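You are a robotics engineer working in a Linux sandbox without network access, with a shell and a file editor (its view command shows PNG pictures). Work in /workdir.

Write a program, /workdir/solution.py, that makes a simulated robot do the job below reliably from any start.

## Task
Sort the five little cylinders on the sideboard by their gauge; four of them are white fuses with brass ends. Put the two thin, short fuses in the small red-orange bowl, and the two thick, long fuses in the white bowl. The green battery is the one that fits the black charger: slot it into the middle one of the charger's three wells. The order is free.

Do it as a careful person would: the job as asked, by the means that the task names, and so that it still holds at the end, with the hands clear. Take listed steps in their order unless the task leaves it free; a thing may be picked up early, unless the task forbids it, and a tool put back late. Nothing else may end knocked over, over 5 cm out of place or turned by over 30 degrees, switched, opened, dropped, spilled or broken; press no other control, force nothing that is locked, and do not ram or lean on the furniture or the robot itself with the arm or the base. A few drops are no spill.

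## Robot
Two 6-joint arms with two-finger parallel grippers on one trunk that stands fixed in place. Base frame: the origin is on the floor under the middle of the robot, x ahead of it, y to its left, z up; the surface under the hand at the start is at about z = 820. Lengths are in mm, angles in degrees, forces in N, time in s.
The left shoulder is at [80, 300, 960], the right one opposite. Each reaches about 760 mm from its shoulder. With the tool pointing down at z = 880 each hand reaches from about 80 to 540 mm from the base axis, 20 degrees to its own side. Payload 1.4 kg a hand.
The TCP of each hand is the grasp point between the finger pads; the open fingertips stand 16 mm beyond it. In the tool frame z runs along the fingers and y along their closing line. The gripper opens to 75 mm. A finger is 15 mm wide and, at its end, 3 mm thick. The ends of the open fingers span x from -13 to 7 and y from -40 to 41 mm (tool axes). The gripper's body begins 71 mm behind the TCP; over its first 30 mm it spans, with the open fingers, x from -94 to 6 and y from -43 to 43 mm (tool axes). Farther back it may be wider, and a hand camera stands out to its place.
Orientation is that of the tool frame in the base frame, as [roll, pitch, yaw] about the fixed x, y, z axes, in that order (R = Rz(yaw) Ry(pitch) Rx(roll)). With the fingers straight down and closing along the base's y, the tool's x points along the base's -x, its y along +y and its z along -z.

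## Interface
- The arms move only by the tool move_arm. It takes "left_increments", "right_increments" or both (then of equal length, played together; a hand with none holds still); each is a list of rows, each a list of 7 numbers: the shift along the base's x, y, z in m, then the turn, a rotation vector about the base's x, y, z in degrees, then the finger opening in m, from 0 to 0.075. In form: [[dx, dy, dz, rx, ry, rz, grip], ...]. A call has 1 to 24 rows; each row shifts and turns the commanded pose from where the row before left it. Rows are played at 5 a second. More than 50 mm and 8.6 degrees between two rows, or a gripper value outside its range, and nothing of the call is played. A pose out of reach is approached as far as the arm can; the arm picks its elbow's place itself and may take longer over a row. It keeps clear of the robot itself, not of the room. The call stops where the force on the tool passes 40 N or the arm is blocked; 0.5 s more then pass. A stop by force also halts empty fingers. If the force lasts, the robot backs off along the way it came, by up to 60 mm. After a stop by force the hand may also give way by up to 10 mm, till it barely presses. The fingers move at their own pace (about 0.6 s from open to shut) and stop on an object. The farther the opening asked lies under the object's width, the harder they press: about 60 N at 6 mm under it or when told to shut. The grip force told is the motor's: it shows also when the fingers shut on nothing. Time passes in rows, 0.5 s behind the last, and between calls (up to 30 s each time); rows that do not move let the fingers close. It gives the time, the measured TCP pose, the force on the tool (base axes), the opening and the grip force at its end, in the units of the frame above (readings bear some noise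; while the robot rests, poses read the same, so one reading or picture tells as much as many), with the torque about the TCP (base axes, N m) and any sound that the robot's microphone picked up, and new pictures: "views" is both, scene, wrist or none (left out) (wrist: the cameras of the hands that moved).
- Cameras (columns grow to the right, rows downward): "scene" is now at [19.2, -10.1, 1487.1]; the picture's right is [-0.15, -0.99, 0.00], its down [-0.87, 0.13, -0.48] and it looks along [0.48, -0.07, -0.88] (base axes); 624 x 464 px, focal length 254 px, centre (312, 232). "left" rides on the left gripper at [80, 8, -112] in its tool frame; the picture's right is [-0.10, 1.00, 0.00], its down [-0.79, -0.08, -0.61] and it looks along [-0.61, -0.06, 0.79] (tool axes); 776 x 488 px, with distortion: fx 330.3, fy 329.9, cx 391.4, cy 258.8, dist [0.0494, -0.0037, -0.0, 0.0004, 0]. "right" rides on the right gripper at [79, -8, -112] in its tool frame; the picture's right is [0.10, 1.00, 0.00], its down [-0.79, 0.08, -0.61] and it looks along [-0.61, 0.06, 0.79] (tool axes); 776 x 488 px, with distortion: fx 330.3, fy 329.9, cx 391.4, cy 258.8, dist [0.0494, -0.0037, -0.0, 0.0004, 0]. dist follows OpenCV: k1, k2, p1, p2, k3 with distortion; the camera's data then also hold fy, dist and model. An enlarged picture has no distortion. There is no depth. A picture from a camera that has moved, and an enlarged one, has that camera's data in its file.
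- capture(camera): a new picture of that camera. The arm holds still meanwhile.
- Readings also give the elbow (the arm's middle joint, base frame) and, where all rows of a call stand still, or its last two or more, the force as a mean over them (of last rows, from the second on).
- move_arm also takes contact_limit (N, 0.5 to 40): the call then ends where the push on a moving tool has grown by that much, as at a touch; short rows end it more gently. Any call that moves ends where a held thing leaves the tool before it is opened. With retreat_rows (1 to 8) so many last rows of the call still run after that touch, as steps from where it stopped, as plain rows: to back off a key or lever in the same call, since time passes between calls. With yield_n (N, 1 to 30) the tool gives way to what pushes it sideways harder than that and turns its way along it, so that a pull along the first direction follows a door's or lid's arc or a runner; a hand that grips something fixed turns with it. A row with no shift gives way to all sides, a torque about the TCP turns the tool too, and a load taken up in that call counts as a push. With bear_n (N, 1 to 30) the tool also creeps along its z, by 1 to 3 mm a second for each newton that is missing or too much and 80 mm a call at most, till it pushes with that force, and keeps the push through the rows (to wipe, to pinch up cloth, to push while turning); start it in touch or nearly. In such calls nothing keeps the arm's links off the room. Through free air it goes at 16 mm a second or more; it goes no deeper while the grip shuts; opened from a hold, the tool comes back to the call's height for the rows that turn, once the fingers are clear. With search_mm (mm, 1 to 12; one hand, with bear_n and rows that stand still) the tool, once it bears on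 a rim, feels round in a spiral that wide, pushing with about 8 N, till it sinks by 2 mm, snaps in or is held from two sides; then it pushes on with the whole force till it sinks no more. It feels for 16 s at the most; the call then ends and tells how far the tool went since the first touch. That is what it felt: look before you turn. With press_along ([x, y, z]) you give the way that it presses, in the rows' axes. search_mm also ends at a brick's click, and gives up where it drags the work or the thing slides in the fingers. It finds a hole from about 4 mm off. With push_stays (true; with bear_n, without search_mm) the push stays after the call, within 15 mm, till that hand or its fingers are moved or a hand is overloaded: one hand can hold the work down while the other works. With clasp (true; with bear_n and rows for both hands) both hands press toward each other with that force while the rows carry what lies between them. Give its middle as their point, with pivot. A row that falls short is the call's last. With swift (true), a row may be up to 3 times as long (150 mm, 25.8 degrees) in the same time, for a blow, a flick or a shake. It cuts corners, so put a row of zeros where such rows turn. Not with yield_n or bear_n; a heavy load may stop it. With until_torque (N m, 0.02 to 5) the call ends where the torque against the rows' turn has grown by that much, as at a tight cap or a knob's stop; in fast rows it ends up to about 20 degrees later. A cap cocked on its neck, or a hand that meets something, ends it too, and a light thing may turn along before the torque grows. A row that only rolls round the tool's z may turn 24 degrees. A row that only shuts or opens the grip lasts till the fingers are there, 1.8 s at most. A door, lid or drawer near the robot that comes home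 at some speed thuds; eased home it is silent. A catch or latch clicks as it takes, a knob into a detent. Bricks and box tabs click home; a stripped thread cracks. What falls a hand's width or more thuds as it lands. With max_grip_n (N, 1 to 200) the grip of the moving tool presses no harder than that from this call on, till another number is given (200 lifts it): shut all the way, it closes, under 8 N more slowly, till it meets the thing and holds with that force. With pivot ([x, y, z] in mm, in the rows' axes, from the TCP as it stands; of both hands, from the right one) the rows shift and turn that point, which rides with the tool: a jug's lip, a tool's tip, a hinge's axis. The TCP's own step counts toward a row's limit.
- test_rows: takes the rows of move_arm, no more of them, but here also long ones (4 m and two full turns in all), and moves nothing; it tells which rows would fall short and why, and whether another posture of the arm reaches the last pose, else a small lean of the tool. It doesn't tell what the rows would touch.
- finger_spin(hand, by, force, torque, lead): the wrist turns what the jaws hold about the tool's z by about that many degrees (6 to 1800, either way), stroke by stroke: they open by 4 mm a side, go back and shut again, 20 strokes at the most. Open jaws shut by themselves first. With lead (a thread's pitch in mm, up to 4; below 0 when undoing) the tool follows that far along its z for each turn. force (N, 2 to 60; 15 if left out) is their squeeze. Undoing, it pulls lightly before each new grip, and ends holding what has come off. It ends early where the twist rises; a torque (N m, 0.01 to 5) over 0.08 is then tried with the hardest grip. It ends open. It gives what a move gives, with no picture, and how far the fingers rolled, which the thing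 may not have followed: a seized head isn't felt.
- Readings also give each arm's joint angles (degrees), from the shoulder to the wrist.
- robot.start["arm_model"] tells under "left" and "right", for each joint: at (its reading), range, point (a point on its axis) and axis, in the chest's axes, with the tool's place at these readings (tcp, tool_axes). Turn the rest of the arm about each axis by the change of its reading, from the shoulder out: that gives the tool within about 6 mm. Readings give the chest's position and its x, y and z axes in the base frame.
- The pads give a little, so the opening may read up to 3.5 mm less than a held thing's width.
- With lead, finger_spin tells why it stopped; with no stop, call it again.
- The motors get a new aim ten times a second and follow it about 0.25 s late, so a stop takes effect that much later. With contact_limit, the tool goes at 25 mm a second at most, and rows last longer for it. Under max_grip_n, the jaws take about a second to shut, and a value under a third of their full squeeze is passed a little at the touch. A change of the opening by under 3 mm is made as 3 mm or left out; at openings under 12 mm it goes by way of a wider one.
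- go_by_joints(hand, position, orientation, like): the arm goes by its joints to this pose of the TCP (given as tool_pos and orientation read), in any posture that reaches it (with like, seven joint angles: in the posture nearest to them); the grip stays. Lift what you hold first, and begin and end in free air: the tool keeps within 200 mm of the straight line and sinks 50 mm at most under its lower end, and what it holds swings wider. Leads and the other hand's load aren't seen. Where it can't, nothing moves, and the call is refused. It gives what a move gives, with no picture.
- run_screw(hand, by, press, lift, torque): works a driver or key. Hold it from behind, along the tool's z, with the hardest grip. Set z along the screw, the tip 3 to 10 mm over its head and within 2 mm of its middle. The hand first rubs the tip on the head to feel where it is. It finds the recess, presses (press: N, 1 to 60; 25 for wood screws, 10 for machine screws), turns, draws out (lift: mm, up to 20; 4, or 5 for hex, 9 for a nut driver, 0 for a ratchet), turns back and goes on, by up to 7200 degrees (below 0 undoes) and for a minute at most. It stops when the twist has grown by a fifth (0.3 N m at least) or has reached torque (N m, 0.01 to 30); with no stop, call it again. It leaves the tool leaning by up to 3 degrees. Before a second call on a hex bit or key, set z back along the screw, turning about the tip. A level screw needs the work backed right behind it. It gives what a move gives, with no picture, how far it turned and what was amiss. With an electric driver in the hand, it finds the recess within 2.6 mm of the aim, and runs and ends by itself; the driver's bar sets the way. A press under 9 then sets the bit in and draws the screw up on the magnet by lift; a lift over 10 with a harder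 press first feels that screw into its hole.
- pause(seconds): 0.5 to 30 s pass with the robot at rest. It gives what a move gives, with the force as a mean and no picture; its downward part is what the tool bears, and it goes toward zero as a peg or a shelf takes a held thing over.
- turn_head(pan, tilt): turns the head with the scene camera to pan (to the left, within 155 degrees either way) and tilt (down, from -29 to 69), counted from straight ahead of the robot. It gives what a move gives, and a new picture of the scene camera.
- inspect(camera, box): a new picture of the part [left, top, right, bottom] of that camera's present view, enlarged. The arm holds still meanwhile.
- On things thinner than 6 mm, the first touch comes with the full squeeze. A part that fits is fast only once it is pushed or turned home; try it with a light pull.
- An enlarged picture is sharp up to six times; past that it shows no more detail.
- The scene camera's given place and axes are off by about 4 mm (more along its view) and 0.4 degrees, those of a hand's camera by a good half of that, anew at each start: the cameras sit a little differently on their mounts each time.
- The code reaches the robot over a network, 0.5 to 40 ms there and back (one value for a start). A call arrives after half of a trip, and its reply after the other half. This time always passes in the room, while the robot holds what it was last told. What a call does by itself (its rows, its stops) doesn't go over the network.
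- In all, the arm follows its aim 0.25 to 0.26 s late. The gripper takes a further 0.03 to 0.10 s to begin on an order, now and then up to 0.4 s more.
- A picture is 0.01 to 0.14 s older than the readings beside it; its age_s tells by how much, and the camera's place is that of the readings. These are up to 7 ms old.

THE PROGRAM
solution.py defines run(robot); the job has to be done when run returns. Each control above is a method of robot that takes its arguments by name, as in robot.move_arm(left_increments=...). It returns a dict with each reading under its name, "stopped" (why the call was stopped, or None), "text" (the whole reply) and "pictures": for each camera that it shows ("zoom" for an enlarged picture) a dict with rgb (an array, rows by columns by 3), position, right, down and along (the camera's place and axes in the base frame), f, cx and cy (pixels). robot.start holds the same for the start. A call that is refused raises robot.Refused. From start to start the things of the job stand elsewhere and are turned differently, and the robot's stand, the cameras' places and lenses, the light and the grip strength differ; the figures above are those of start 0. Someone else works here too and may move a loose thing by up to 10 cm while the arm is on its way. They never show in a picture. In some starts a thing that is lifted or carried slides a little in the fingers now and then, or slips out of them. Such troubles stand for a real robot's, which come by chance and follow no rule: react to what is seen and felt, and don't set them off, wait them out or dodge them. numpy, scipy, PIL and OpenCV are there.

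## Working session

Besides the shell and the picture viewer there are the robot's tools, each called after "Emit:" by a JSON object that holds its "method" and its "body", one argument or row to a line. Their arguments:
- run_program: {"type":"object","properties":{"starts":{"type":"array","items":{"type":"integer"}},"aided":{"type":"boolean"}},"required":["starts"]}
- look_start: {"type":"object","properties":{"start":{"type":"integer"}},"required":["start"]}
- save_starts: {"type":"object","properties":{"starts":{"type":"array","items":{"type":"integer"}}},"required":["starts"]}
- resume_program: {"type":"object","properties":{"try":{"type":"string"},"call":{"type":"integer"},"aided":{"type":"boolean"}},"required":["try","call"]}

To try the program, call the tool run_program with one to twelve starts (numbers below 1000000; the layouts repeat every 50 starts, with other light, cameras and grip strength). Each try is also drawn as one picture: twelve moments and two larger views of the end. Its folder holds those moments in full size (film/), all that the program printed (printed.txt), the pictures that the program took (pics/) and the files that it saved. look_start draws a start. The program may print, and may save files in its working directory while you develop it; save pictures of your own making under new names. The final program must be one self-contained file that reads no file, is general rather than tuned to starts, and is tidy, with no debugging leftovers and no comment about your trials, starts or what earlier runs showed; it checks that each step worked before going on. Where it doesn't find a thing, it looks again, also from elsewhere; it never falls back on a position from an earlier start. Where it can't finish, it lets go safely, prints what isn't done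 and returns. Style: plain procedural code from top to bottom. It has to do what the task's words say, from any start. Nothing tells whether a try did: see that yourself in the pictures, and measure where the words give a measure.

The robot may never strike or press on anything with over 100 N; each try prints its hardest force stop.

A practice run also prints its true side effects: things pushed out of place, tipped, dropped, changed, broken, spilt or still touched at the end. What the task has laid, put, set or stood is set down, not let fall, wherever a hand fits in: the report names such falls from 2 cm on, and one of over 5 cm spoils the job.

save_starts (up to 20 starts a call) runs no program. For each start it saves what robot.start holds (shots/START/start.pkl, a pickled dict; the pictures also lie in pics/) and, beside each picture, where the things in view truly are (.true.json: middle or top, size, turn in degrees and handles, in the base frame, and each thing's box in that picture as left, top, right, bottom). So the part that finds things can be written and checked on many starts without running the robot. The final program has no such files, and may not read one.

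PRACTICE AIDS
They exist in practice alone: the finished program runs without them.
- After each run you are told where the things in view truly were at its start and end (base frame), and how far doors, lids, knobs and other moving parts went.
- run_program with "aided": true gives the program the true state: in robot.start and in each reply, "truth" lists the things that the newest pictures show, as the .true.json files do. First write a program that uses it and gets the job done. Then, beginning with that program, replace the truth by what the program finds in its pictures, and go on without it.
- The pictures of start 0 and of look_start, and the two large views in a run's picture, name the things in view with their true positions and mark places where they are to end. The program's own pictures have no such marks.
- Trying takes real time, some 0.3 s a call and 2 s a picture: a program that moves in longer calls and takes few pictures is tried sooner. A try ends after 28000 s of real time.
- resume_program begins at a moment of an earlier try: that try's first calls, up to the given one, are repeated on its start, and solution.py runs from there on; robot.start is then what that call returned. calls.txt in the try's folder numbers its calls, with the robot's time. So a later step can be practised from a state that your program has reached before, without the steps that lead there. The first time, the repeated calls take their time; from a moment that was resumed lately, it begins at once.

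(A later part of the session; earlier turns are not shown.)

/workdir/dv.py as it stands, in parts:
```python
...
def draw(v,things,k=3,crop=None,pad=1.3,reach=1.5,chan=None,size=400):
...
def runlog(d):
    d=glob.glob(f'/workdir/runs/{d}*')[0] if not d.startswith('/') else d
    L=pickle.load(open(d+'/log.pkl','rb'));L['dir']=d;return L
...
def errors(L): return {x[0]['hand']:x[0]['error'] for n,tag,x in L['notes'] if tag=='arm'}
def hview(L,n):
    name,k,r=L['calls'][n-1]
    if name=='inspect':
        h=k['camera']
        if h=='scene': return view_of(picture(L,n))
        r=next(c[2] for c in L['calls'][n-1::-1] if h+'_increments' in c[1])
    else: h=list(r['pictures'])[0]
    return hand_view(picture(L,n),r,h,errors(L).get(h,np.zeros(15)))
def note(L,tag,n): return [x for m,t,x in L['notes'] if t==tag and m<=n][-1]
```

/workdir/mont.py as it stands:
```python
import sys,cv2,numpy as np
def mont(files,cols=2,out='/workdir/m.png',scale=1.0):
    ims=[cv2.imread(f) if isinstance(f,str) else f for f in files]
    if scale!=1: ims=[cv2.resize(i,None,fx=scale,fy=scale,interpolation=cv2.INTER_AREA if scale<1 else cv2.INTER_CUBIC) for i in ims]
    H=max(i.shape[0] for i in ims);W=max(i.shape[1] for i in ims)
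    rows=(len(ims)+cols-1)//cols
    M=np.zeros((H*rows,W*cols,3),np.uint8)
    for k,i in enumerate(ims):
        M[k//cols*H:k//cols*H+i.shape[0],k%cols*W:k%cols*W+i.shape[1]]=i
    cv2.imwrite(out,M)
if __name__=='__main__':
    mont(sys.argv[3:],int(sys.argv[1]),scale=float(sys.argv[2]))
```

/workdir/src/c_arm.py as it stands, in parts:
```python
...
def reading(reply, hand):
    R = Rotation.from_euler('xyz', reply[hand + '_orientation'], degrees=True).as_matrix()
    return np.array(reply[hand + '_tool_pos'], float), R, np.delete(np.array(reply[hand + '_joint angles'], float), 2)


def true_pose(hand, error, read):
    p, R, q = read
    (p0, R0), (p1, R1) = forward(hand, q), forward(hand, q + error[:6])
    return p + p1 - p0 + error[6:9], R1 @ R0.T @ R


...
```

```bash
cd /workdir && for s in 9 16 15 10 19; do echo == $s; grep -n -B7 -A2 "TROUBLE" runs/013_start$s/out.txt | cut -c1-260; done
```

```text
== 9
105-176  sink (22) [0.92 -0.33 28.2] [0.07 -0.44 0.05] lead [-1.6 -0.65 -6.6] F [0.50 0.30 2.2]
106-176  centre_over [0.92 -0.33 28.2] [0.07 -0.44 0.05]
107-177  sink (8) [-1.3 0.29 6.0] [-0.08 0.06 0.20] lead [-0.31 -1.0 -4.5] F [-5.2 -0.70 1.8]
108-178  sink (0) [0.99 -0.46 -0.56] [-0.04 -0.15 -0.02] lead [-1.3 -0.52 -4.0] F [0.30 0.70 2.7]
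109-180  pick <thick [2.6 0.00 9.1] [0.64 -0.00 -0.77] > 19.00
110-184 >find_in_hand <thick [2.6 0.00 9.1] [0.64 -0.00 -0.77] >
111-184  find_in_hand <thick [2.6 0.00 9.1] [0.64 -0.00 -0.77] >
112:184 !! TROUBLE in find_again the white bowl is not where it was
113:184 !! TROUBLE in find_again the white bowl is not where it was
114-184 >set_down <thick [546.9 -229.0 829.6] [-1.00 0.06 -0.00] > [0.76 -0.10 -0.64]
115-187  centre_over [-0.51 -1.1 77.1] [-0.12 0.01 -0.16]
== 16
86-162  centre_over [0.88 0.65 29.3] [0.29 -0.45 0.06]
87-163  sink (8) [-2.1 -0.24 3.0] [-0.41 0.83 -0.12] lead [0.23 1.2 1.1] F [9.4 6.2 3.2]
88-164  sink (0) [-2.4 -1.7 3.1] [-0.20 0.38 -0.19] lead [2.7 2.9 -1.9] F [10.2 6.3 3.0]
89-165  sink (0) [-2.8 -1.1 1.9] [-0.15 0.30 -0.06] lead [5.5 3.9 -3.7] F [-7.4 -4.5 -0.50]
90-166  sink (0) [-0.35 -1.3 1.9] [0.00 -0.06 -0.06] lead [5.9 5.2 -5.5] F [-13.0 -7.8 -0.40]
91-167  sink (0) [4.2 2.1 2.2] [0.52 -0.76 0.06] lead [1.7 3.3 -8.0] F [-12.2 -7.4 1.3]
92-168  sink (0) [3.1 3.6 2.8] [0.63 -0.92 0.21] lead [-1.3 -0.30 -11.1] F [9.2 5.4 4.4]
93:168 !! TROUBLE in pick the fingers do not get down to the thin fuse
94-175  survey (<battery [651.7 -36.8 857.0] [0.00 0.00 1.00] 1.90> <thick [625.1 -139.4 830.2] [-0.82 0.58 -0.00] 0.94> <red [462.3 -320.4 820.0] [0.00 -0.00 1.00] 0.94> <charger [652.7 -36.8 856.0] [1.00 0.00 -0.00] 0.86> <white [499.6 218.5 820.0] [-0.00 0.
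95-175  choose {hand=right thing=<thin [527.8 -32.8 827.0] [0.59 -0.81 -0.00] 0.81> p=[527.5 -34.2 839.7] opening=36.00 cost=8.25 pitch=10.00 held=<thin [1.3 -0.00 12.8] [0.98 -0.00 -0.17] > put_cost=2.66 relay=None}
96-178  find_again <thin [526.6 -30.4 826.9] [0.59 -0.81 -0.00] 0.93> d [-1.2 2.4 -0.07]
97-180   STOP stopped in row 2 (right hand): the force on the tool changed by as much as was asked; the commanded pose now lies on the row's line, as far along as the tool got ()
98-180  sink (38) [-3.5 -3.2 80.1] [1.9 -2.6 -0.11] lead [0.00 0.00 0.00] F [3.8 3.2 1.00]
99:180 !! TROUBLE in pick something is in the way above the thin fuse
100-185  survey (<battery [651.7 -35.8 857.0] [0.00 0.00 1.00] 1.90> <red [462.3 -320.4 820.0] [0.00 -0.00 1.00] 0.94> <thick [625.0 -139.4 830.2] [-0.81 0.58 -0.00] 0.94> <charger [652.7 -36.8 856.0] [1.00 0.00 -0.00] 0.85> <white [499.6 218.5 820.0] [-0.00 0
101-185  choose {hand=right thing=<thick [625.0 -139.4 830.2] [-0.81 0.58 -0.00] 0.94> p=[621.4 -137.9 840.4] opening=42.50 cost=7.65 pitch=30.00 held=<thick [1.8 0.00 10.7] [0.87 0.00 -0.50] > relay=([462.0 30.0 820.0] -3.89)}
== 15
83-161  find_again <thin [592.8 -260.5 826.4] [0.05 1.00 0.00] 0.86> d [2.0 1.5 -0.46]
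84-161  centre_over [-12.9 -0.57 40.6] [-0.04 -0.04 -0.32]
85-162  sink (22) [-4.9 0.11 22.7] [0.15 -0.22 -0.11] lead [1.5 0.39 -7.0] F [0.90 0.50 2.1]
86-164  centre_over [-2.4 0.36 10.1] [0.07 0.39 0.25]
87-165  sink (8) [5.2 -1.1 22.2] [0.02 -3.1 0.13] lead [-1.9 0.80 -8.5] F [-6.6 0.90 -0.10]
88-166  sink (0) [1.9 -0.15 8.2] [0.09 -1.3 0.12] lead [-6.9 0.86 -16.4] F [-1.5 0.70 1.9]
89-167  sink (0) [-1.5 -0.34 -0.31] [0.11 -0.81 0.13] lead [-8.4 1.0 -16.0] F [-3.8 0.90 1.8]
90:168 !! TROUBLE in pick the thin fuse is not in the fingers
91-174  survey (<battery [687.1 -81.9 857.0] [0.00 0.00 1.00] 1.91> <thin [558.7 -259.4 827.0] [0.06 1.00 0.00] 1.00> <thick [659.6 -187.7 830.2] [1.00 0.00 -0.00] 0.90> <red [566.2 -383.8 820.0] [0.00 -0.00 1.00] 0.89> <white [554.6 157.0 820.0] [-0.00 -0.00 
92-174  choose {hand=right thing=<thin [558.7 -259.4 827.0] [0.06 1.00 0.00] 1.00> p=[558.5 -262.5 838.5] opening=36.00 cost=4.09 pitch=25.00 held=<thin [2.0 -0.00 11.7] [0.91 -0.00 -0.42] > put_cost=3.16 relay=None}
== 10
29- 71  sight_battery <battery [701.6 13.6 900.2] [-0.00 0.00 1.00] 0.96> foot [1.5 0.12 19.2] <battery [12.7 -4.9 11.4] [-0.86 -0.00 -0.51] 0.96> <battery [14.1 -0.00 12.0] [-0.87 -0.00 -0.50] >
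30- 76  centre_over [0.17 -1.3 12.0] [0.21 -0.11 -0.07]
31- 87  feed_in 23.00 23.28 [-0.41 -0.12 -23.3] [0.06 0.05 -0.02] lead [2.3 1.1 -8.3] F [0.10 -1.4 1.7]
32- 97  survey (<battery [698.5 14.4 857.0] [0.00 0.00 1.00] 1.90> <thin [652.1 128.8 827.0] [1.00 -0.01 0.00] 0.93> <red [518.3 -252.6 820.0] [0.00 -0.00 1.00] 0.89> <charger [700.5 13.4 856.0] [1.00 0.01 -0.00] 0.88> <white [557.6 321.4 820.0] [-0.00 0.00 1.
33- 97  choose {hand=left thing=<thick [571.7 76.0 830.2] [-0.99 0.17 0.00] 0.79> p=[568.6 76.5 838.4] opening=42.50 cost=0.60 pitch=25.00 held=<thick [0.62 0.00 8.8] [0.91 0.00 -0.42] > put_cost=0.00 relay=None}
34-100  find_again <thick [569.5 75.1 830.1] [-0.98 0.18 -0.00] 0.86> d [-2.2 -0.95 -0.05]
35-102  sink (38) [-1.0 -0.14 34.7] [0.02 0.48 -0.03] lead [3.0 -0.70 7.7] F [5.2 -2.1 1.8]
36:103 !! TROUBLE in find_again the thick fuse is not where it was
37-109  survey (<battery [698.5 14.3 857.0] [0.00 0.00 1.00] 1.90> <thin [652.4 129.0 827.0] [1.00 -0.01 0.00] 0.93> <red [518.4 -252.6 820.0] [0.00 -0.00 1.00] 0.89> <charger [700.5 13.3 856.0] [1.00 0.01 -0.00] 0.87> <white [557.6 321.4 820.0] [-0.00 0.00 1.
38-109  choose {hand=left thing=<thick [541.3 126.3 830.2] [0.33 0.95 -0.00] 0.81> p=[541.7 127.3 837.9] opening=42.50 cost=0.17 pitch=10.00 held=<thick [0.37 -0.00 7.8] [0.98 0.00 -0.17] > put_cost=0.00 relay=None}
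== 19
8- 40  fit_error [0.6 0.8 1.5 0.7 0.5 0.7 1.1]
9- 40  fit_error [0.6 0.8 1.5 0.7 0.5 0.7 1.1]
10- 40  fit_error [0.6 0.8 0.8 0.5 0.7 0.8]
11- 40  calibrate right [0.7 -0.5 0.5 -1.1 0.6 -4.4 0.1 10.2 1.4 2.8 0.1 -0.1 -0.0 0.3 -0.0]
12- 42  choose {hand=left thing=<thick [474.8 144.4 830.2] [0.64 -0.77 0.00] 0.92> p=[473.7 145.7 838.2] opening=42.50 cost=0.20 pitch=15.00 held=<thick [0.42 -0.00 8.2] [0.97 -0.00 -0.26] > put_cost=0.00 relay=None}
13- 44  find_again <thick [470.2 140.2 830.1] [0.64 -0.77 0.00] 0.97> d [-4.5 -4.2 -0.07]
14- 46  sink (38) [0.58 -1.6 44.7] [-0.09 -0.41 -0.03] lead [1.1 2.2 -6.3] F [1.2 0.30 1.9]
15: 47 !! TROUBLE in find_again the thick fuse is not where it was
16- 53  survey (<thin [589.6 66.0 827.0] [-0.43 -0.90 -0.00] 0.99> <charger [706.4 32.0 856.0] [1.00 -0.01 -0.00] 0.96> <thick [603.6 -12.7 830.2] [0.95 0.32 0.00] 0.92> <thick [565.1 143.7 830.2] [0.96 0.28 0.00] 0.91> <red [568.8 -220.4 820.0] [0.00 -0.00 1.
17- 53  choose {hand=left thing=<thick [565.1 143.7 830.2] [0.96 0.28 0.00] 0.91> p=[562.8 143.0 838.4] opening=42.50 cost=0.40 pitch=20.00 held=<thick [0.51 0.00 8.5] [0.94 -0.00 -0.34] > put_cost=0.00 relay=None}
```

```bash
cd /workdir && sed -n 76,93p runs/013_start15/out.txt | cut -c1-420; grep calibrate runs/013_start15/out.txt; cat > q.py <<'EOF'
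from dv import *
L=runlog('013_start15');E=errors(L)
for n in range(157,170):
    name,k,r=L['calls'][n-1]
    p,R=true_pose('right',E['right'],reading(r,'right'))
    rows=np.array(k.get('right_increments',[[0]*7]))
    print(n,name,len(rows),rows[:,:3].sum(0)*1000,rows[:,3:6].sum(0),p,R[:,1].round(2),R[:,2].round(2),r['right_joint angles'],r['right_gripper_width'],r['right_force'],[ (t['centre'],t['yaw']) for t in r.get('truth',[]) if 'fuse' in t['name']])
ims=[]
for n in (158,159,160,161):
    if L['calls'][n-1][2]['pictures']:
        v=hview(L,n);ims.append(draw(v,[note(L,'again',n)[1]],k=1,reach=0))
mont(ims,2)
EOF
python3 q.py; sed -n 76,104p runs/013_start16/out.txt | cut -c1-420
```

```text
148  sink (0) [-0.62 0.16 -2.9] [0.03 0.26 -0.17] lead [5.9 -2.4 7.4] F [6.7 -0.90 0.10]
152  find_again <red [572.1 -387.2 819.3] [0.00 -0.00 1.00] 0.97> d [0.60 1.8 -0.18]
152  tubes_in (<thin [-3.0 -1.5 14.0] [-0.98 0.21 0.00] 0.97>)
156  survey (<battery [687.1 -81.9 857.0] [0.00 0.00 1.00] 1.91> <thin [589.0 -262.0 827.0] [0.06 1.00 0.00] 1.00> <thick [659.5 -187.7 830.2] [1.00 -0.00 -0.00] 0.91> <red [566.2 -383.9 820.0] [0.00 -0.00 1.00] 0.89> <white [554.6 157.0 820.0] [-0.00 -0.00 1.00] 0.86> <charger [689.1 -80.9 856.0] [1.00 -0.00 -0.00] 0.86>)
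156  choose {hand=right thing=<thin [589.0 -262.0 827.0] [0.06 1.00 0.00] 1.00> p=[587.6 -265.8 840.1] opening=36.00 cost=8.26 pitch=30.00 held=<thin [3.3 0.00 13.3] [0.87 -0.00 -0.50] > put_cost=2.71 relay=None}
158  find_again <thin [590.8 -261.9 826.9] [0.06 1.00 0.00] 0.89> d [1.8 0.10 -0.10]
160  sink (38) [-11.1 -0.35 40.5] [-0.04 -0.04 0.05] lead [2.6 0.86 -6.2] F [-6.2 0.50 -0.20]
161  find_again <thin [592.8 -260.5 826.4] [0.05 1.00 0.00] 0.86> d [2.0 1.5 -0.46]
161  centre_over [-12.9 -0.57 40.6] [-0.04 -0.04 -0.32]
162  sink (22) [-4.9 0.11 22.7] [0.15 -0.22 -0.11] lead [1.5 0.39 -7.0] F [0.90 0.50 2.1]
164  centre_over [-2.4 0.36 10.1] [0.07 0.39 0.25]
165  sink (8) [5.2 -1.1 22.2] [0.02 -3.1 0.13] lead [-1.9 0.80 -8.5] F [-6.6 0.90 -0.10]
166  sink (0) [1.9 -0.15 8.2] [0.09 -1.3 0.12] lead [-6.9 0.86 -16.4] F [-1.5 0.70 1.9]
167  sink (0) [-1.5 -0.34 -0.31] [0.11 -0.81 0.13] lead [-8.4 1.0 -16.0] F [-3.8 0.90 1.8]
168 !! TROUBLE in pick the thin fuse is not in the fingers
174  survey (<battery [687.1 -81.9 857.0] [0.00 0.00 1.00] 1.91> <thin [558.7 -259.4 827.0] [0.06 1.00 0.00] 1.00> <thick [659.6 -187.7 830.2] [1.00 0.00 -0.00] 0.90> <red [566.2 -383.8 820.0] [0.00 -0.00 1.00] 0.89> <white [554.6 157.0 820.0] [-0.00 -0.00 1.00] 0.87> <charger [689.1 -80.9 856.0] [1.00 -0.00 -0.00] 0.86>)
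174  choose {hand=right thing=<thin [558.7 -259.4 827.0] [0.06 1.00 0.00] 1.00> p=[558.5 -262.5 838.5] opening=36.00 cost=4.09 pitch=25.00 held=<thin [2.0 -0.00 11.7] [0.91 -0.00 -0.42] > put_cost=3.16 relay=None}
176  find_again <thin [559.8 -260.0 826.8] [0.06 1.00 0.00] 0.92> d [1.1 -0.65 -0.18]
 23  calibrate left [0.8 1.0 -0.1 1.5 1.2 -1.6 -0.1 2.6 2.4 0.1 -1.7 0.1 0.1 0.1 0.1]
 39  calibrate right [1.1 -0.3 0.0 -1.8 1.0 -1.8 -13.6 -6.6 -0.3 2.4 0.1 -1.4 -0.0 0.1 -0.0]
157 move_arm 22 [324.8 120.7 -74.7] [ 15.9 -24.  104.6] [ 552.8 -269.   929.7] [-1.   0.1 -0.1] [ 0.1  0.5 -0.9] [-1.7, 54.5, 0.0, 37.0, 83.8, 59.9, -84.7] 35.5 [2.2, -0.4, 1.1] [([598.0, -262.0, 827.0], 177.0), ([573.0, -388.0, 834.0], -100.0), ([668.0, -187.0, 830.0], -90.0), ([563.0, 161.0, 840.0], -107.0)]
158 move_arm 2 [0. 0. 0.] [0. 0. 0.] [ 553.  -269.1  929.7] [-1.   0.1 -0.1] [ 0.1  0.5 -0.9] [-1.7, 54.5, 0.0, 37.0, 83.8, 59.9, -84.8] 35.5 [-1.8, -0.4, 0.1] [([598.0, -262.0, 827.0], 177.0), ([573.0, -388.0, 834.0], -100.0), ([668.0, -187.0, 830.0], -90.0), ([563.0, 161.0, 840.0], -107.0)]
159 move_arm 1 [-1.1 -0.1  0. ] [ 0.  -0.   0.1] [ 553.  -269.2  929.6] [-1.   0.1 -0.1] [ 0.1  0.5 -0.9] [-1.7, 54.4, 0.0, 37.1, 83.6, 59.9, -84.8] 35.5 [1.7, -0.2, 1.6] [([598.0, -262.0, 827.0], 177.0), ([573.0, -388.0, 834.0], -100.0), ([668.0, -187.0, 830.0], -90.0), ([563.0, 161.0, 840.0], -107.0)]
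160 move_arm 4 [ 27.3   2.3 -51.7] [0.6 0.1 0.3] [ 578.4 -266.   880.5] [-1.   0.1 -0.1] [ 0.1  0.5 -0.9] [-1.6, 64.6, 0.0, 29.1, 81.6, 59.3, -84.9] 35.5 [-6.2, 0.5, -0.2] [([598.0, -262.0, 827.0], 177.0), ([573.0, -388.0, 834.0], -100.0), ([668.0, -187.0, 830.0], -90.0), ([563.0, 161.0, 840.0], -107.0)]
161 move_arm 2 [0. 0. 0.] [0. 0. 0.] [ 578.4 -266.   880.6] [-1.   0.1 -0.1] [ 0.1  0.5 -0.9] [-1.6, 64.6, 0.0, 29.1, 81.6, 59.3, -84.9] 35.5 [-3.6, 0.0, -0.2] [([598.0, -262.0, 827.0], 177.0), ([573.0, -388.0, 834.0], -100.0), ([668.0, -187.0, 830.0], -90.0), ([563.0, 161.0, 840.0], -107.0)]
162 move_arm 1 [  6.8   0.  -18.6] [0.  0.  0.3] [ 586.4 -265.4  862.7] [-1.   0.1 -0.1] [ 0.1  0.5 -0.9] [-1.5, 68.9, 0.0, 24.7, 81.7, 59.2, -85.1] 35.5 [0.9, 0.5, 2.1] [([598.0, -262.0, 827.0], 177.0), ([573.0, -388.0, 834.0], -100.0), ([668.0, -187.0, 830.0], -90.0), ([563.0, 161.0, 840.0], -107.0)]
163 move_arm 1 [-4.1 -0.6  0. ] [-0.1  0.2  0.1] [ 576.9 -266.1  845.2] [-1.   0.1 -0.1] [ 0.1  0.5 -0.9] [-1.6, 66.7, 0.0, 32.9, 77.8, 59.2, -85.2] 35.5 [-2.6, -0.2, -3.5] [([582.0, -261.0, 827.0], 176.0), ([573.0, -388.0, 834.0], -100.0), ([668.0, -187.0, 830.0], -90.0), ([563.0, 161.0, 840.0], -107.0)]
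164 move_arm 1 [11.3  0.2 -0.3] [-0.1 -1.9  0. ] [ 588.9 -265.1  850.1] [-1.   0.1 -0.1] [ 0.1  0.5 -0.9] [-1.5, 73.4, 0.0, 18.5, 84.1, 59.2, -85.4] 35.5 [0.6, -1.4, 0.3] [([580.0, -261.0, 827.0], 176.0), ([573.0, -388.0, 834.0], -100.0), ([668.0, -187.0, 830.0], -90.0), ([563.0, 161.0, 840.0], -107.0)]
165 move_arm 1 [-0.6 -0.5 -2.2] [-0.1 -0.4 -0.3] [ 596.5 -266.6  862.2] [-1.   0.1 -0.1] [ 0.1  0.5 -0.9] [-1.6, 66.9, 0.0, 29.1, 76.4, 59.1, -85.4] 35.5 [-6.6, 0.9, -0.1] [([576.0, -260.0, 827.0], -4.0), ([573.0, -388.0, 834.0], -100.0), ([668.0, -187.0, 830.0], -90.0), ([563.0, 161.0, 840.0], -107.0)]
166 move_arm 2 [ -8.3   1.1 -21.7] [ 0.   3.1 -0.1] [ 593.2 -265.6  848.2] [-1.   0.1 -0.1] [ 0.1  0.5 -0.9] [-1.5, 69.0, 0.0, 28.0, 77.3, 59.2, -85.4] 35.5 [-1.5, 0.7, 1.9] [([573.0, -260.0, 827.0], -4.0), ([573.0, -388.0, 834.0], -100.0), ([668.0, -187.0, 830.0], -90.0), ([563.0, 161.0, 840.0], -107.0)]
167 move_arm 1 [-5.   0.1 -8. ] [-0.1  1.3 -0.1] [ 589.8 -265.8  839.7] [-1.   0.1 -0.1] [ 0.1  0.5 -0.9] [-1.6, 67.6, 0.0, 32.7, 74.6, 59.1, -85.4] 35.5 [-3.8, 0.9, 1.8] [([568.0, -260.0, 827.0], -3.0), ([573.0, -388.0, 834.0], -100.0), ([668.0, -187.0, 830.0], -90.0), ([563.0, 161.0, 840.0], -107.0)]
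168 move_arm 3 [0. 0. 0.] [0. 0. 0.] [ 579.6 -265.8  837.7] [-1.   0.1 -0.1] [ 0.1  0.5 -0.9] [-1.6, 68.9, 0.0, 30.3, 78.5, 59.0, -85.2] 0.0 [-3.7, -0.3, 2.9] [([568.0, -260.0, 827.0], -3.0), ([573.0, -388.0, 834.0], -100.0), ([668.0, -187.0, 830.0], -90.0), ([563.0, 161.0, 840.0], -107.0)]
169 move_arm 10 [-44.5  -2.   92.8] [ 0. -0. -0.] [ 537.2 -266.5  909.8] [-1.   0.1 -0. ] [ 0.1  0.5 -0.9] [-1.7, 52.0, 0.0, 46.0, 80.5, 59.0, -85.3] 0.0 [9.1, -0.9, 2.0] [([568.0, -260.0, 827.0], -3.0), ([573.0, -388.0, 834.0], -100.0), ([668.0, -187.0, 830.0], -90.0), ([563.0, 161.0, 840.0], -107.0)]
141  sink (0) [-1.4 0.59 -1.6] [0.12 0.41 0.24] lead [1.1 -0.09 -1.5] F [-6.6 -0.30 0.00]
145  find_again <red [456.2 -323.9 819.0] [0.00 -0.00 1.00] 0.85> d [-2.2 -0.12 -0.35]
145  tubes_in (<thin [-4.5 -1.5 14.0] [-0.99 0.10 0.00] 0.85>)
149  survey (<battery [651.7 -35.8 857.0] [0.00 0.00 1.00] 1.90> <thick [625.1 -139.4 830.2] [-0.81 0.58 -0.00] 0.94> <red [462.4 -320.5 820.0] [0.00 -0.00 1.00] 0.94> <charger [652.7 -36.8 856.0] [1.00 0.00 -0.00] 0.85> <white [499.6 218.5 820.0] [-0.00 0.00 1.00] 0.85> <thin [527.8 -32.8 827.0] [0.59 -0.81 0.00] 0.79>)
149  choose {hand=right thing=<thin [527.8 -32.8 827.0] [0.59 -0.81 0.00] 0.79> p=[525.8 -32.1 840.0] opening=36.00 cost=5.21 pitch=15.00 held=<thin [1.7 0.00 13.1] [0.97 0.00 -0.26] > put_cost=2.59 relay=None}
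152  find_again <thin [530.1 -30.6 826.7] [0.58 -0.81 0.00] 0.79> d [2.3 2.2 -0.27]
154  sink (38) [-3.7 -2.1 52.6] [0.45 -1.2 0.03] lead [-0.66 1.6 -8.2] F [0.40 0.50 1.1]
155  find_again <thin [530.4 -29.9 826.4] [0.58 -0.81 0.00] 0.81> d [0.30 0.69 -0.35]
160  centre_over [-0.14 0.72 41.3] [0.52 -0.76 0.16]
161  sink (22) [-8.4 -4.9 23.2] [-0.94 1.8 0.11] lead [-1.0 1.6 2.1] F [5.8 3.6 0.90]
162  centre_over [0.88 0.65 29.3] [0.29 -0.45 0.06]
163  sink (8) [-2.1 -0.24 3.0] [-0.41 0.83 -0.12] lead [0.23 1.2 1.1] F [9.4 6.2 3.2]
164  sink (0) [-2.4 -1.7 3.1] [-0.20 0.38 -0.19] lead [2.7 2.9 -1.9] F [10.2 6.3 3.0]
165  sink (0) [-2.8 -1.1 1.9] [-0.15 0.30 -0.06] lead [5.5 3.9 -3.7] F [-7.4 -4.5 -0.50]
166  sink (0) [-0.35 -1.3 1.9] [0.00 -0.06 -0.06] lead [5.9 5.2 -5.5] F [-13.0 -7.8 -0.40]
167  sink (0) [4.2 2.1 2.2] [0.52 -0.76 0.06] lead [1.7 3.3 -8.0] F [-12.2 -7.4 1.3]
168  sink (0) [3.1 3.6 2.8] [0.63 -0.92 0.21] lead [-1.3 -0.30 -11.1] F [9.2 5.4 4.4]
168 !! TROUBLE in pick the fingers do not get down to the thin fuse
175  survey (<battery [651.7 -36.8 857.0] [0.00 0.00 1.00] 1.90> <thick [625.1 -139.4 830.2] [-0.82 0.58 -0.00] 0.94> <red [462.3 -320.4 820.0] [0.00 -0.00 1.00] 0.94> <charger [652.7 -36.8 856.0] [1.00 0.00 -0.00] 0.86> <white [499.6 218.5 820.0] [-0.00 0.00 1.00] 0.85> <thin [527.8 -32.8 827.0] [0.59 -0.81 -0.00] 0.81>)
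175  choose {hand=right thing=<thin [527.8 -32.8 827.0] [0.59 -0.81 -0.00] 0.81> p=[527.5 -34.2 839.7] opening=36.00 cost=8.25 pitch=10.00 held=<thin [1.3 -0.00 12.8] [0.98 -0.00 -0.17] > put_cost=2.66 relay=None}
178  find_again <thin [526.6 -30.4 826.9] [0.59 -0.81 -0.00] 0.93> d [-1.2 2.4 -0.07]
180   STOP stopped in row 2 (right hand): the force on the tool changed by as much as was asked; the commanded pose now lies on the row's line, as far along as the tool got ()
180  sink (38) [-3.5 -3.2 80.1] [1.9 -2.6 -0.11] lead [0.00 0.00 0.00] F [3.8 3.2 1.00]
180 !! TROUBLE in pick something is in the way above the thin fuse
185  survey (<battery [651.7 -35.8 857.0] [0.00 0.00 1.00] 1.90> <red [462.3 -320.4 820.0] [0.00 -0.00 1.00] 0.94> <thick [625.0 -139.4 830.2] [-0.81 0.58 -0.00] 0.94> <charger [652.7 -36.8 856.0] [1.00 0.00 -0.00] 0.85> <white [499.6 218.5 820.0] [-0.00 0.00 1.00] 0.85> <thin [527.8 -32.7 827.0] [0.59 -0.81 -0.00] 0.81>)
185  choose {hand=right thing=<thick [625.0 -139.4 830.2] [-0.81 0.58 -0.00] 0.94> p=[621.4 -137.9 840.4] opening=42.50 cost=7.65 pitch=30.00 held=<thick [1.8 0.00 10.7] [0.87 0.00 -0.50] > relay=([462.0 30.0 820.0] -3.89)}
188  find_again <thick [625.3 -137.0 829.9] [-0.81 0.58 -0.00] 0.90> d [0.30 2.3 -0.28]
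190  sink (38) [-0.35 0.03 34.2] [-0.39 0.76 -0.26] lead [3.9 -1.0 3.8] F [0.40 0.50 -0.70]
191  find_again <thick [634.1 -138.1 830.7] [-0.81 0.58 -0.00] 0.66> d [8.7 -1.0 0.77]
```

View /workdir/m.png

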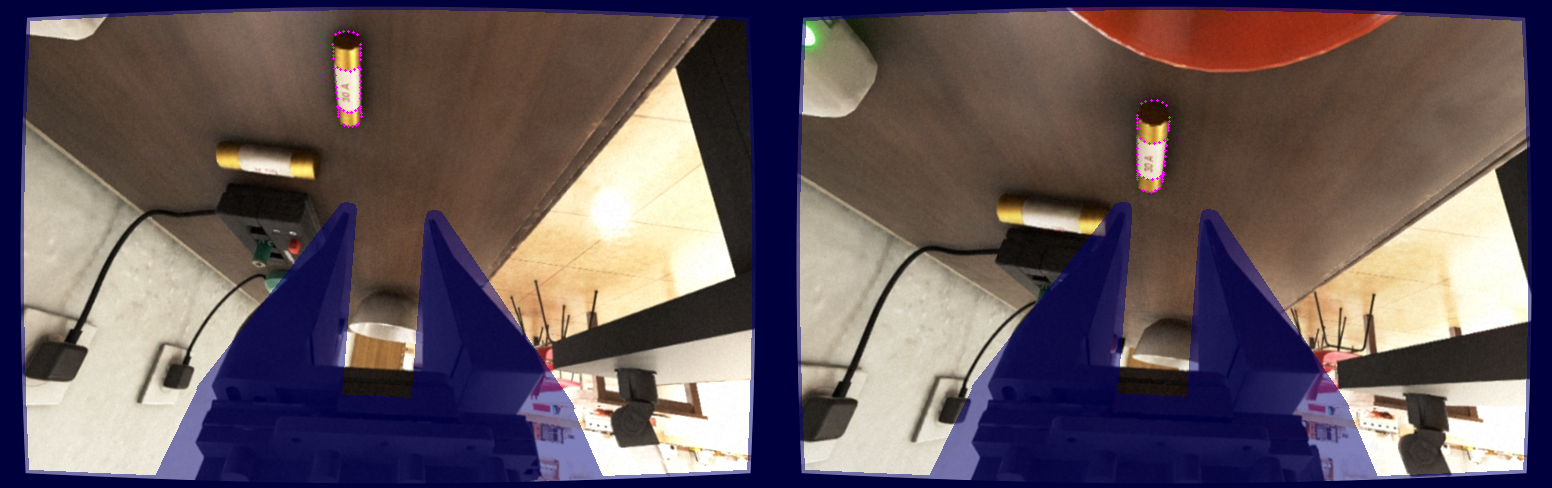

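```bash
cd /workdir && cat > q.py <<'EOF'
from dv import *
ims=[]
for d,n in (('013_start9',184),('013_start16',191)):
    L=runlog(d);v=hview(L,n);th=note(L,'survey',n)[0]
    ims.append(draw(v,th,k=1,reach=0))
    print([(t['name'],t['centre'],t['yaw']) for t in L['calls'][n-1][2]['truth'] if 'centre' in t and 'yaw' in t])
mont(ims,2)
EOF
python3 q.py; sed -n 104,125p runs/013_start16/out.txt | cut -c1-220;  sed -n 98,101p runs/013_start9/out.txt | cut -c1-420; grep -c . runs/013_start19/out.txt; grep -n "feed_in\|choose" runs/013_start19/out.txt | cut -c1-250
```

```text
[('30 A cartridge fuse', [551.0, -335.0, 834.0], -96.0), ('salsa bowl', [553.0, -323.0, 842.0], -177.0), ('30 A cartridge fuse', [555.0, -314.0, 834.0], 86.0), ('60 A cartridge fuse', [481.0, 214.0, 915.0], -39.0), ('soup bowl', [473.0, 226.0, 852.0], 43.0), ('60 A cartridge fuse', [473.0, 226.0, 839.0], -106.0), ('rechargeable battery', [648.0, -28.0, 857.0], 159.0), ('mosquito vaporiser', [680.0, 190.0, 835.0], -90.0), ('key card', [490.0, 480.0, 821.0], 102.0), ('battery charger', [640.0, -30.0, 838.0], -90.0), ('dynamo torch', [697.0, 431.0, 840.0], -100.0)]
[('30 A cartridge fuse', [454.0, -314.0, 834.0], 87.0), ('salsa bowl', [459.0, -313.0, 842.0], -89.0), ('30 A cartridge fuse', [525.0, -26.0, 827.0], 35.0), ('60 A cartridge fuse', [620.0, -132.0, 830.0], 54.0), ('soup bowl', [500.0, 226.0, 852.0], -117.0), ('60 A cartridge fuse', [500.0, 228.0, 839.0], 80.0), ('rechargeable battery', [651.0, -30.0, 857.0], -73.0), ('battery charger', [640.0, -30.0, 838.0], -90.0), ('router', [730.0, -330.0, 905.0], -90.0), ('router plug', [837.0, -170.0, 1000.0], -90.0)]
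191  find_again <thick [634.1 -138.1 830.7] [-0.81 0.58 -0.00] 0.66> d [8.7 -1.0 0.77]
195  centre_over [-3.2 -1.6 37.6] [-0.05 0.19 0.07]
196  sink (22) [-1.2 -0.70 18.8] [-0.21 0.69 0.01] lead [3.2 -0.38 3.5] F [8.0 3.1 0.20]
196  centre_over [-1.2 -0.70 18.8] [-0.21 0.69 0.01]
197  sink (8) [-0.94 -0.28 3.2] [-0.21 0.69 0.11] lead [4.1 -0.12 8.5] F [-1.3 -0.80 -0.10]
198  sink (0) [0.91 0.02 3.6] [0.25 -0.67 0.04] lead [3.2 -0.11 4.7] F [7.7 2.8 2.7]
199  sink (0) [0.64 0.14 5.1] [0.33 -0.72 0.09] lead [2.6 -0.20 -0.56] F [-16.1 -5.8 -0.80]
200  sink (0) [2.1 2.2 3.6] [0.29 -0.47 -0.01] lead [0.62 -2.4 -4.2] F [9.1 5.2 2.7]
201  sink (0) [2.1 1.0 2.7] [0.36 -0.53 -0.16] lead [-1.5 -3.4 -7.1] F [8.6 4.1 3.8]
202  sink (0) [1.5 0.63 1.9] [0.29 -0.34 -0.17] lead [-3.0 -4.0 -9.1] F [-13.7 -4.7 0.60]
204  pick <thick [3.6 0.00 11.2] [0.86 -0.00 -0.50] > 19.20
207 >find_in_hand <thick [3.6 0.00 11.2] [0.86 -0.00 -0.50] >
207  find_in_hand <thick [3.6 0.00 11.2] [0.86 -0.00 -0.50] >
207 >set_down <thick [462.0 30.0 831.2] [-1.00 0.07 -0.00] > [0.50 -0.03 -0.86]
208  centre_over [-0.14 1.2 77.4] [-0.11 0.47 -1.2]
209  sink (30) [-1.9 -2.2 32.1] [-0.19 -0.24 0.19] lead [2.1 0.82 4.7] F [-2.0 -1.8 -0.30]
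210  sink (8) [0.92 1.4 16.9] [0.38 -0.57 0.15] lead [1.3 -0.43 -4.4] F [-0.30 0.40 1.6]
211  sink (0) [-0.66 -0.84 0.21] [0.06 -0.15 0.13] lead [1.9 0.39 -4.6] F [-5.1 -4.9 0.20]
219  survey (<battery [651.7 -35.8 857.0] [0.00 0.00 1.00] 1.90> <red [462.3 -320.5 820.0] [0.00 -0.00 1.00] 0.94> <charger [652.7 -36.8 856.0] [1.00 0.00 -0.00] 0.86> <white [499.6 218.5 820.0] [-0.00 0.00 1.00] 0.84> <
219  choose {hand=left thing=<thick [461.0 29.7 830.2] [1.00 -0.06 -0.00] 0.67> p=[460.0 29.8 837.9] opening=42.50 cost=2.05 pitch=10.00 held=<thick [0.37 -0.00 7.8] [0.98 -0.00 -0.17] > put_cost=2.05 relay=None}
222  find_again <thick [458.4 28.3 829.7] [1.00 -0.06 -0.00] 0.81> d [-2.5 -1.4 -0.47]
224  sink (38) [0.06 -0.31 36.3] [0.33 0.40 -0.10] lead [-0.16 1.3 -0.84] F [-4.2 3.3 -0.40]
165  tubes_in (<thin [0.00 -10.5 14.0] [-0.99 0.10 0.00] 0.94> <thin [4.5 10.5 14.0] [-0.99 0.10 0.00] 0.84>)
169  survey (<battery [642.3 -21.6 857.0] [0.00 0.00 1.00] 1.89> <red [548.8 -313.6 820.0] [0.00 -0.00 1.00] 0.90> <thick [549.5 -227.1 830.2] [-1.00 0.06 0.00] 0.89> <charger [645.3 -23.6 856.0] [1.00 -0.00 -0.00] 0.85> <white [469.8 229.4 820.0] [-0.00 -0.00 1.00] 0.82>)
169  choose {hand=right thing=<thick [549.5 -227.1 830.2] [-1.00 0.06 0.00] 0.89> p=[543.4 -226.0 838.7] opening=42.50 cost=7.26 pitch=50.00 held=<thick [2.5 0.00 10.2] [0.64 -0.00 -0.77] > put_cost=5.06 relay=None}
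171  find_again <thick [547.7 -227.0 829.6] [-1.00 0.06 0.00] 0.74> d [-1.8 0.08 -0.64]
148
12: 42  choose {hand=left thing=<thick [474.8 144.4 830.2] [0.64 -0.77 0.00] 0.92> p=[473.7 145.7 838.2] opening=42.50 cost=0.20 pitch=15.00 held=<thick [0.42 -0.00 8.2] [0.97 -0.00 -0.26] > put_cost=0.00 relay=None}
17: 53  choose {hand=left thing=<thick [565.1 143.7 830.2] [0.96 0.28 0.00] 0.91> p=[562.8 143.0 838.4] opening=42.50 cost=0.40 pitch=20.00 held=<thick [0.51 0.00 8.5] [0.94 -0.00 -0.34] > put_cost=0.00 relay=None}
44: 98  choose {hand=left thing=<battery [494.3 12.7 845.0] [0.00 -0.00 1.00] 0.91> p=[491.4 14.7 863.0] opening=36.00 cost=4.68 pitch=60.00 held=<battery [13.9 -0.00 12.0] [-0.87 -0.00 -0.50] > put_cost=4.47 relay=None}
64:145  feed_in 23.00 23.94 [-1.1 0.16 -23.9] [0.13 0.33 0.02] lead [4.6 -0.11 -4.6] F [-8.0 3.5 -0.60]
67:166  choose {hand=right thing=<thin [541.3 -76.8 827.0] [-0.99 -0.16 -0.00] 0.96> p=[539.6 -77.0 838.3] opening=36.00 cost=2.06 pitch=15.00 held=<thin [1.3 0.00 11.3] [0.97 -0.00 -0.26] > put_cost=1.71 relay=None}
95:210  choose {hand=right thing=<thin [589.5 66.0 827.0] [-0.42 -0.91 -0.00] 0.99> p=[587.1 60.8 837.3] opening=36.00 cost=5.74 pitch=45.00 held=<thin [3.3 0.00 11.3] [0.71 -0.00 -0.71] > put_cost=4.10 relay=None}
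122:253  choose {hand=left thing=<thick [602.8 -12.7 830.3] [-0.95 -0.32 -0.00] 0.95> p=[596.9 -12.7 841.3] opening=42.50 cost=6.67 pitch=45.00 held=<thick [3.9 0.00 11.9] [0.71 -0.00 -0.71] > put_cost=4.28 relay=None}
```

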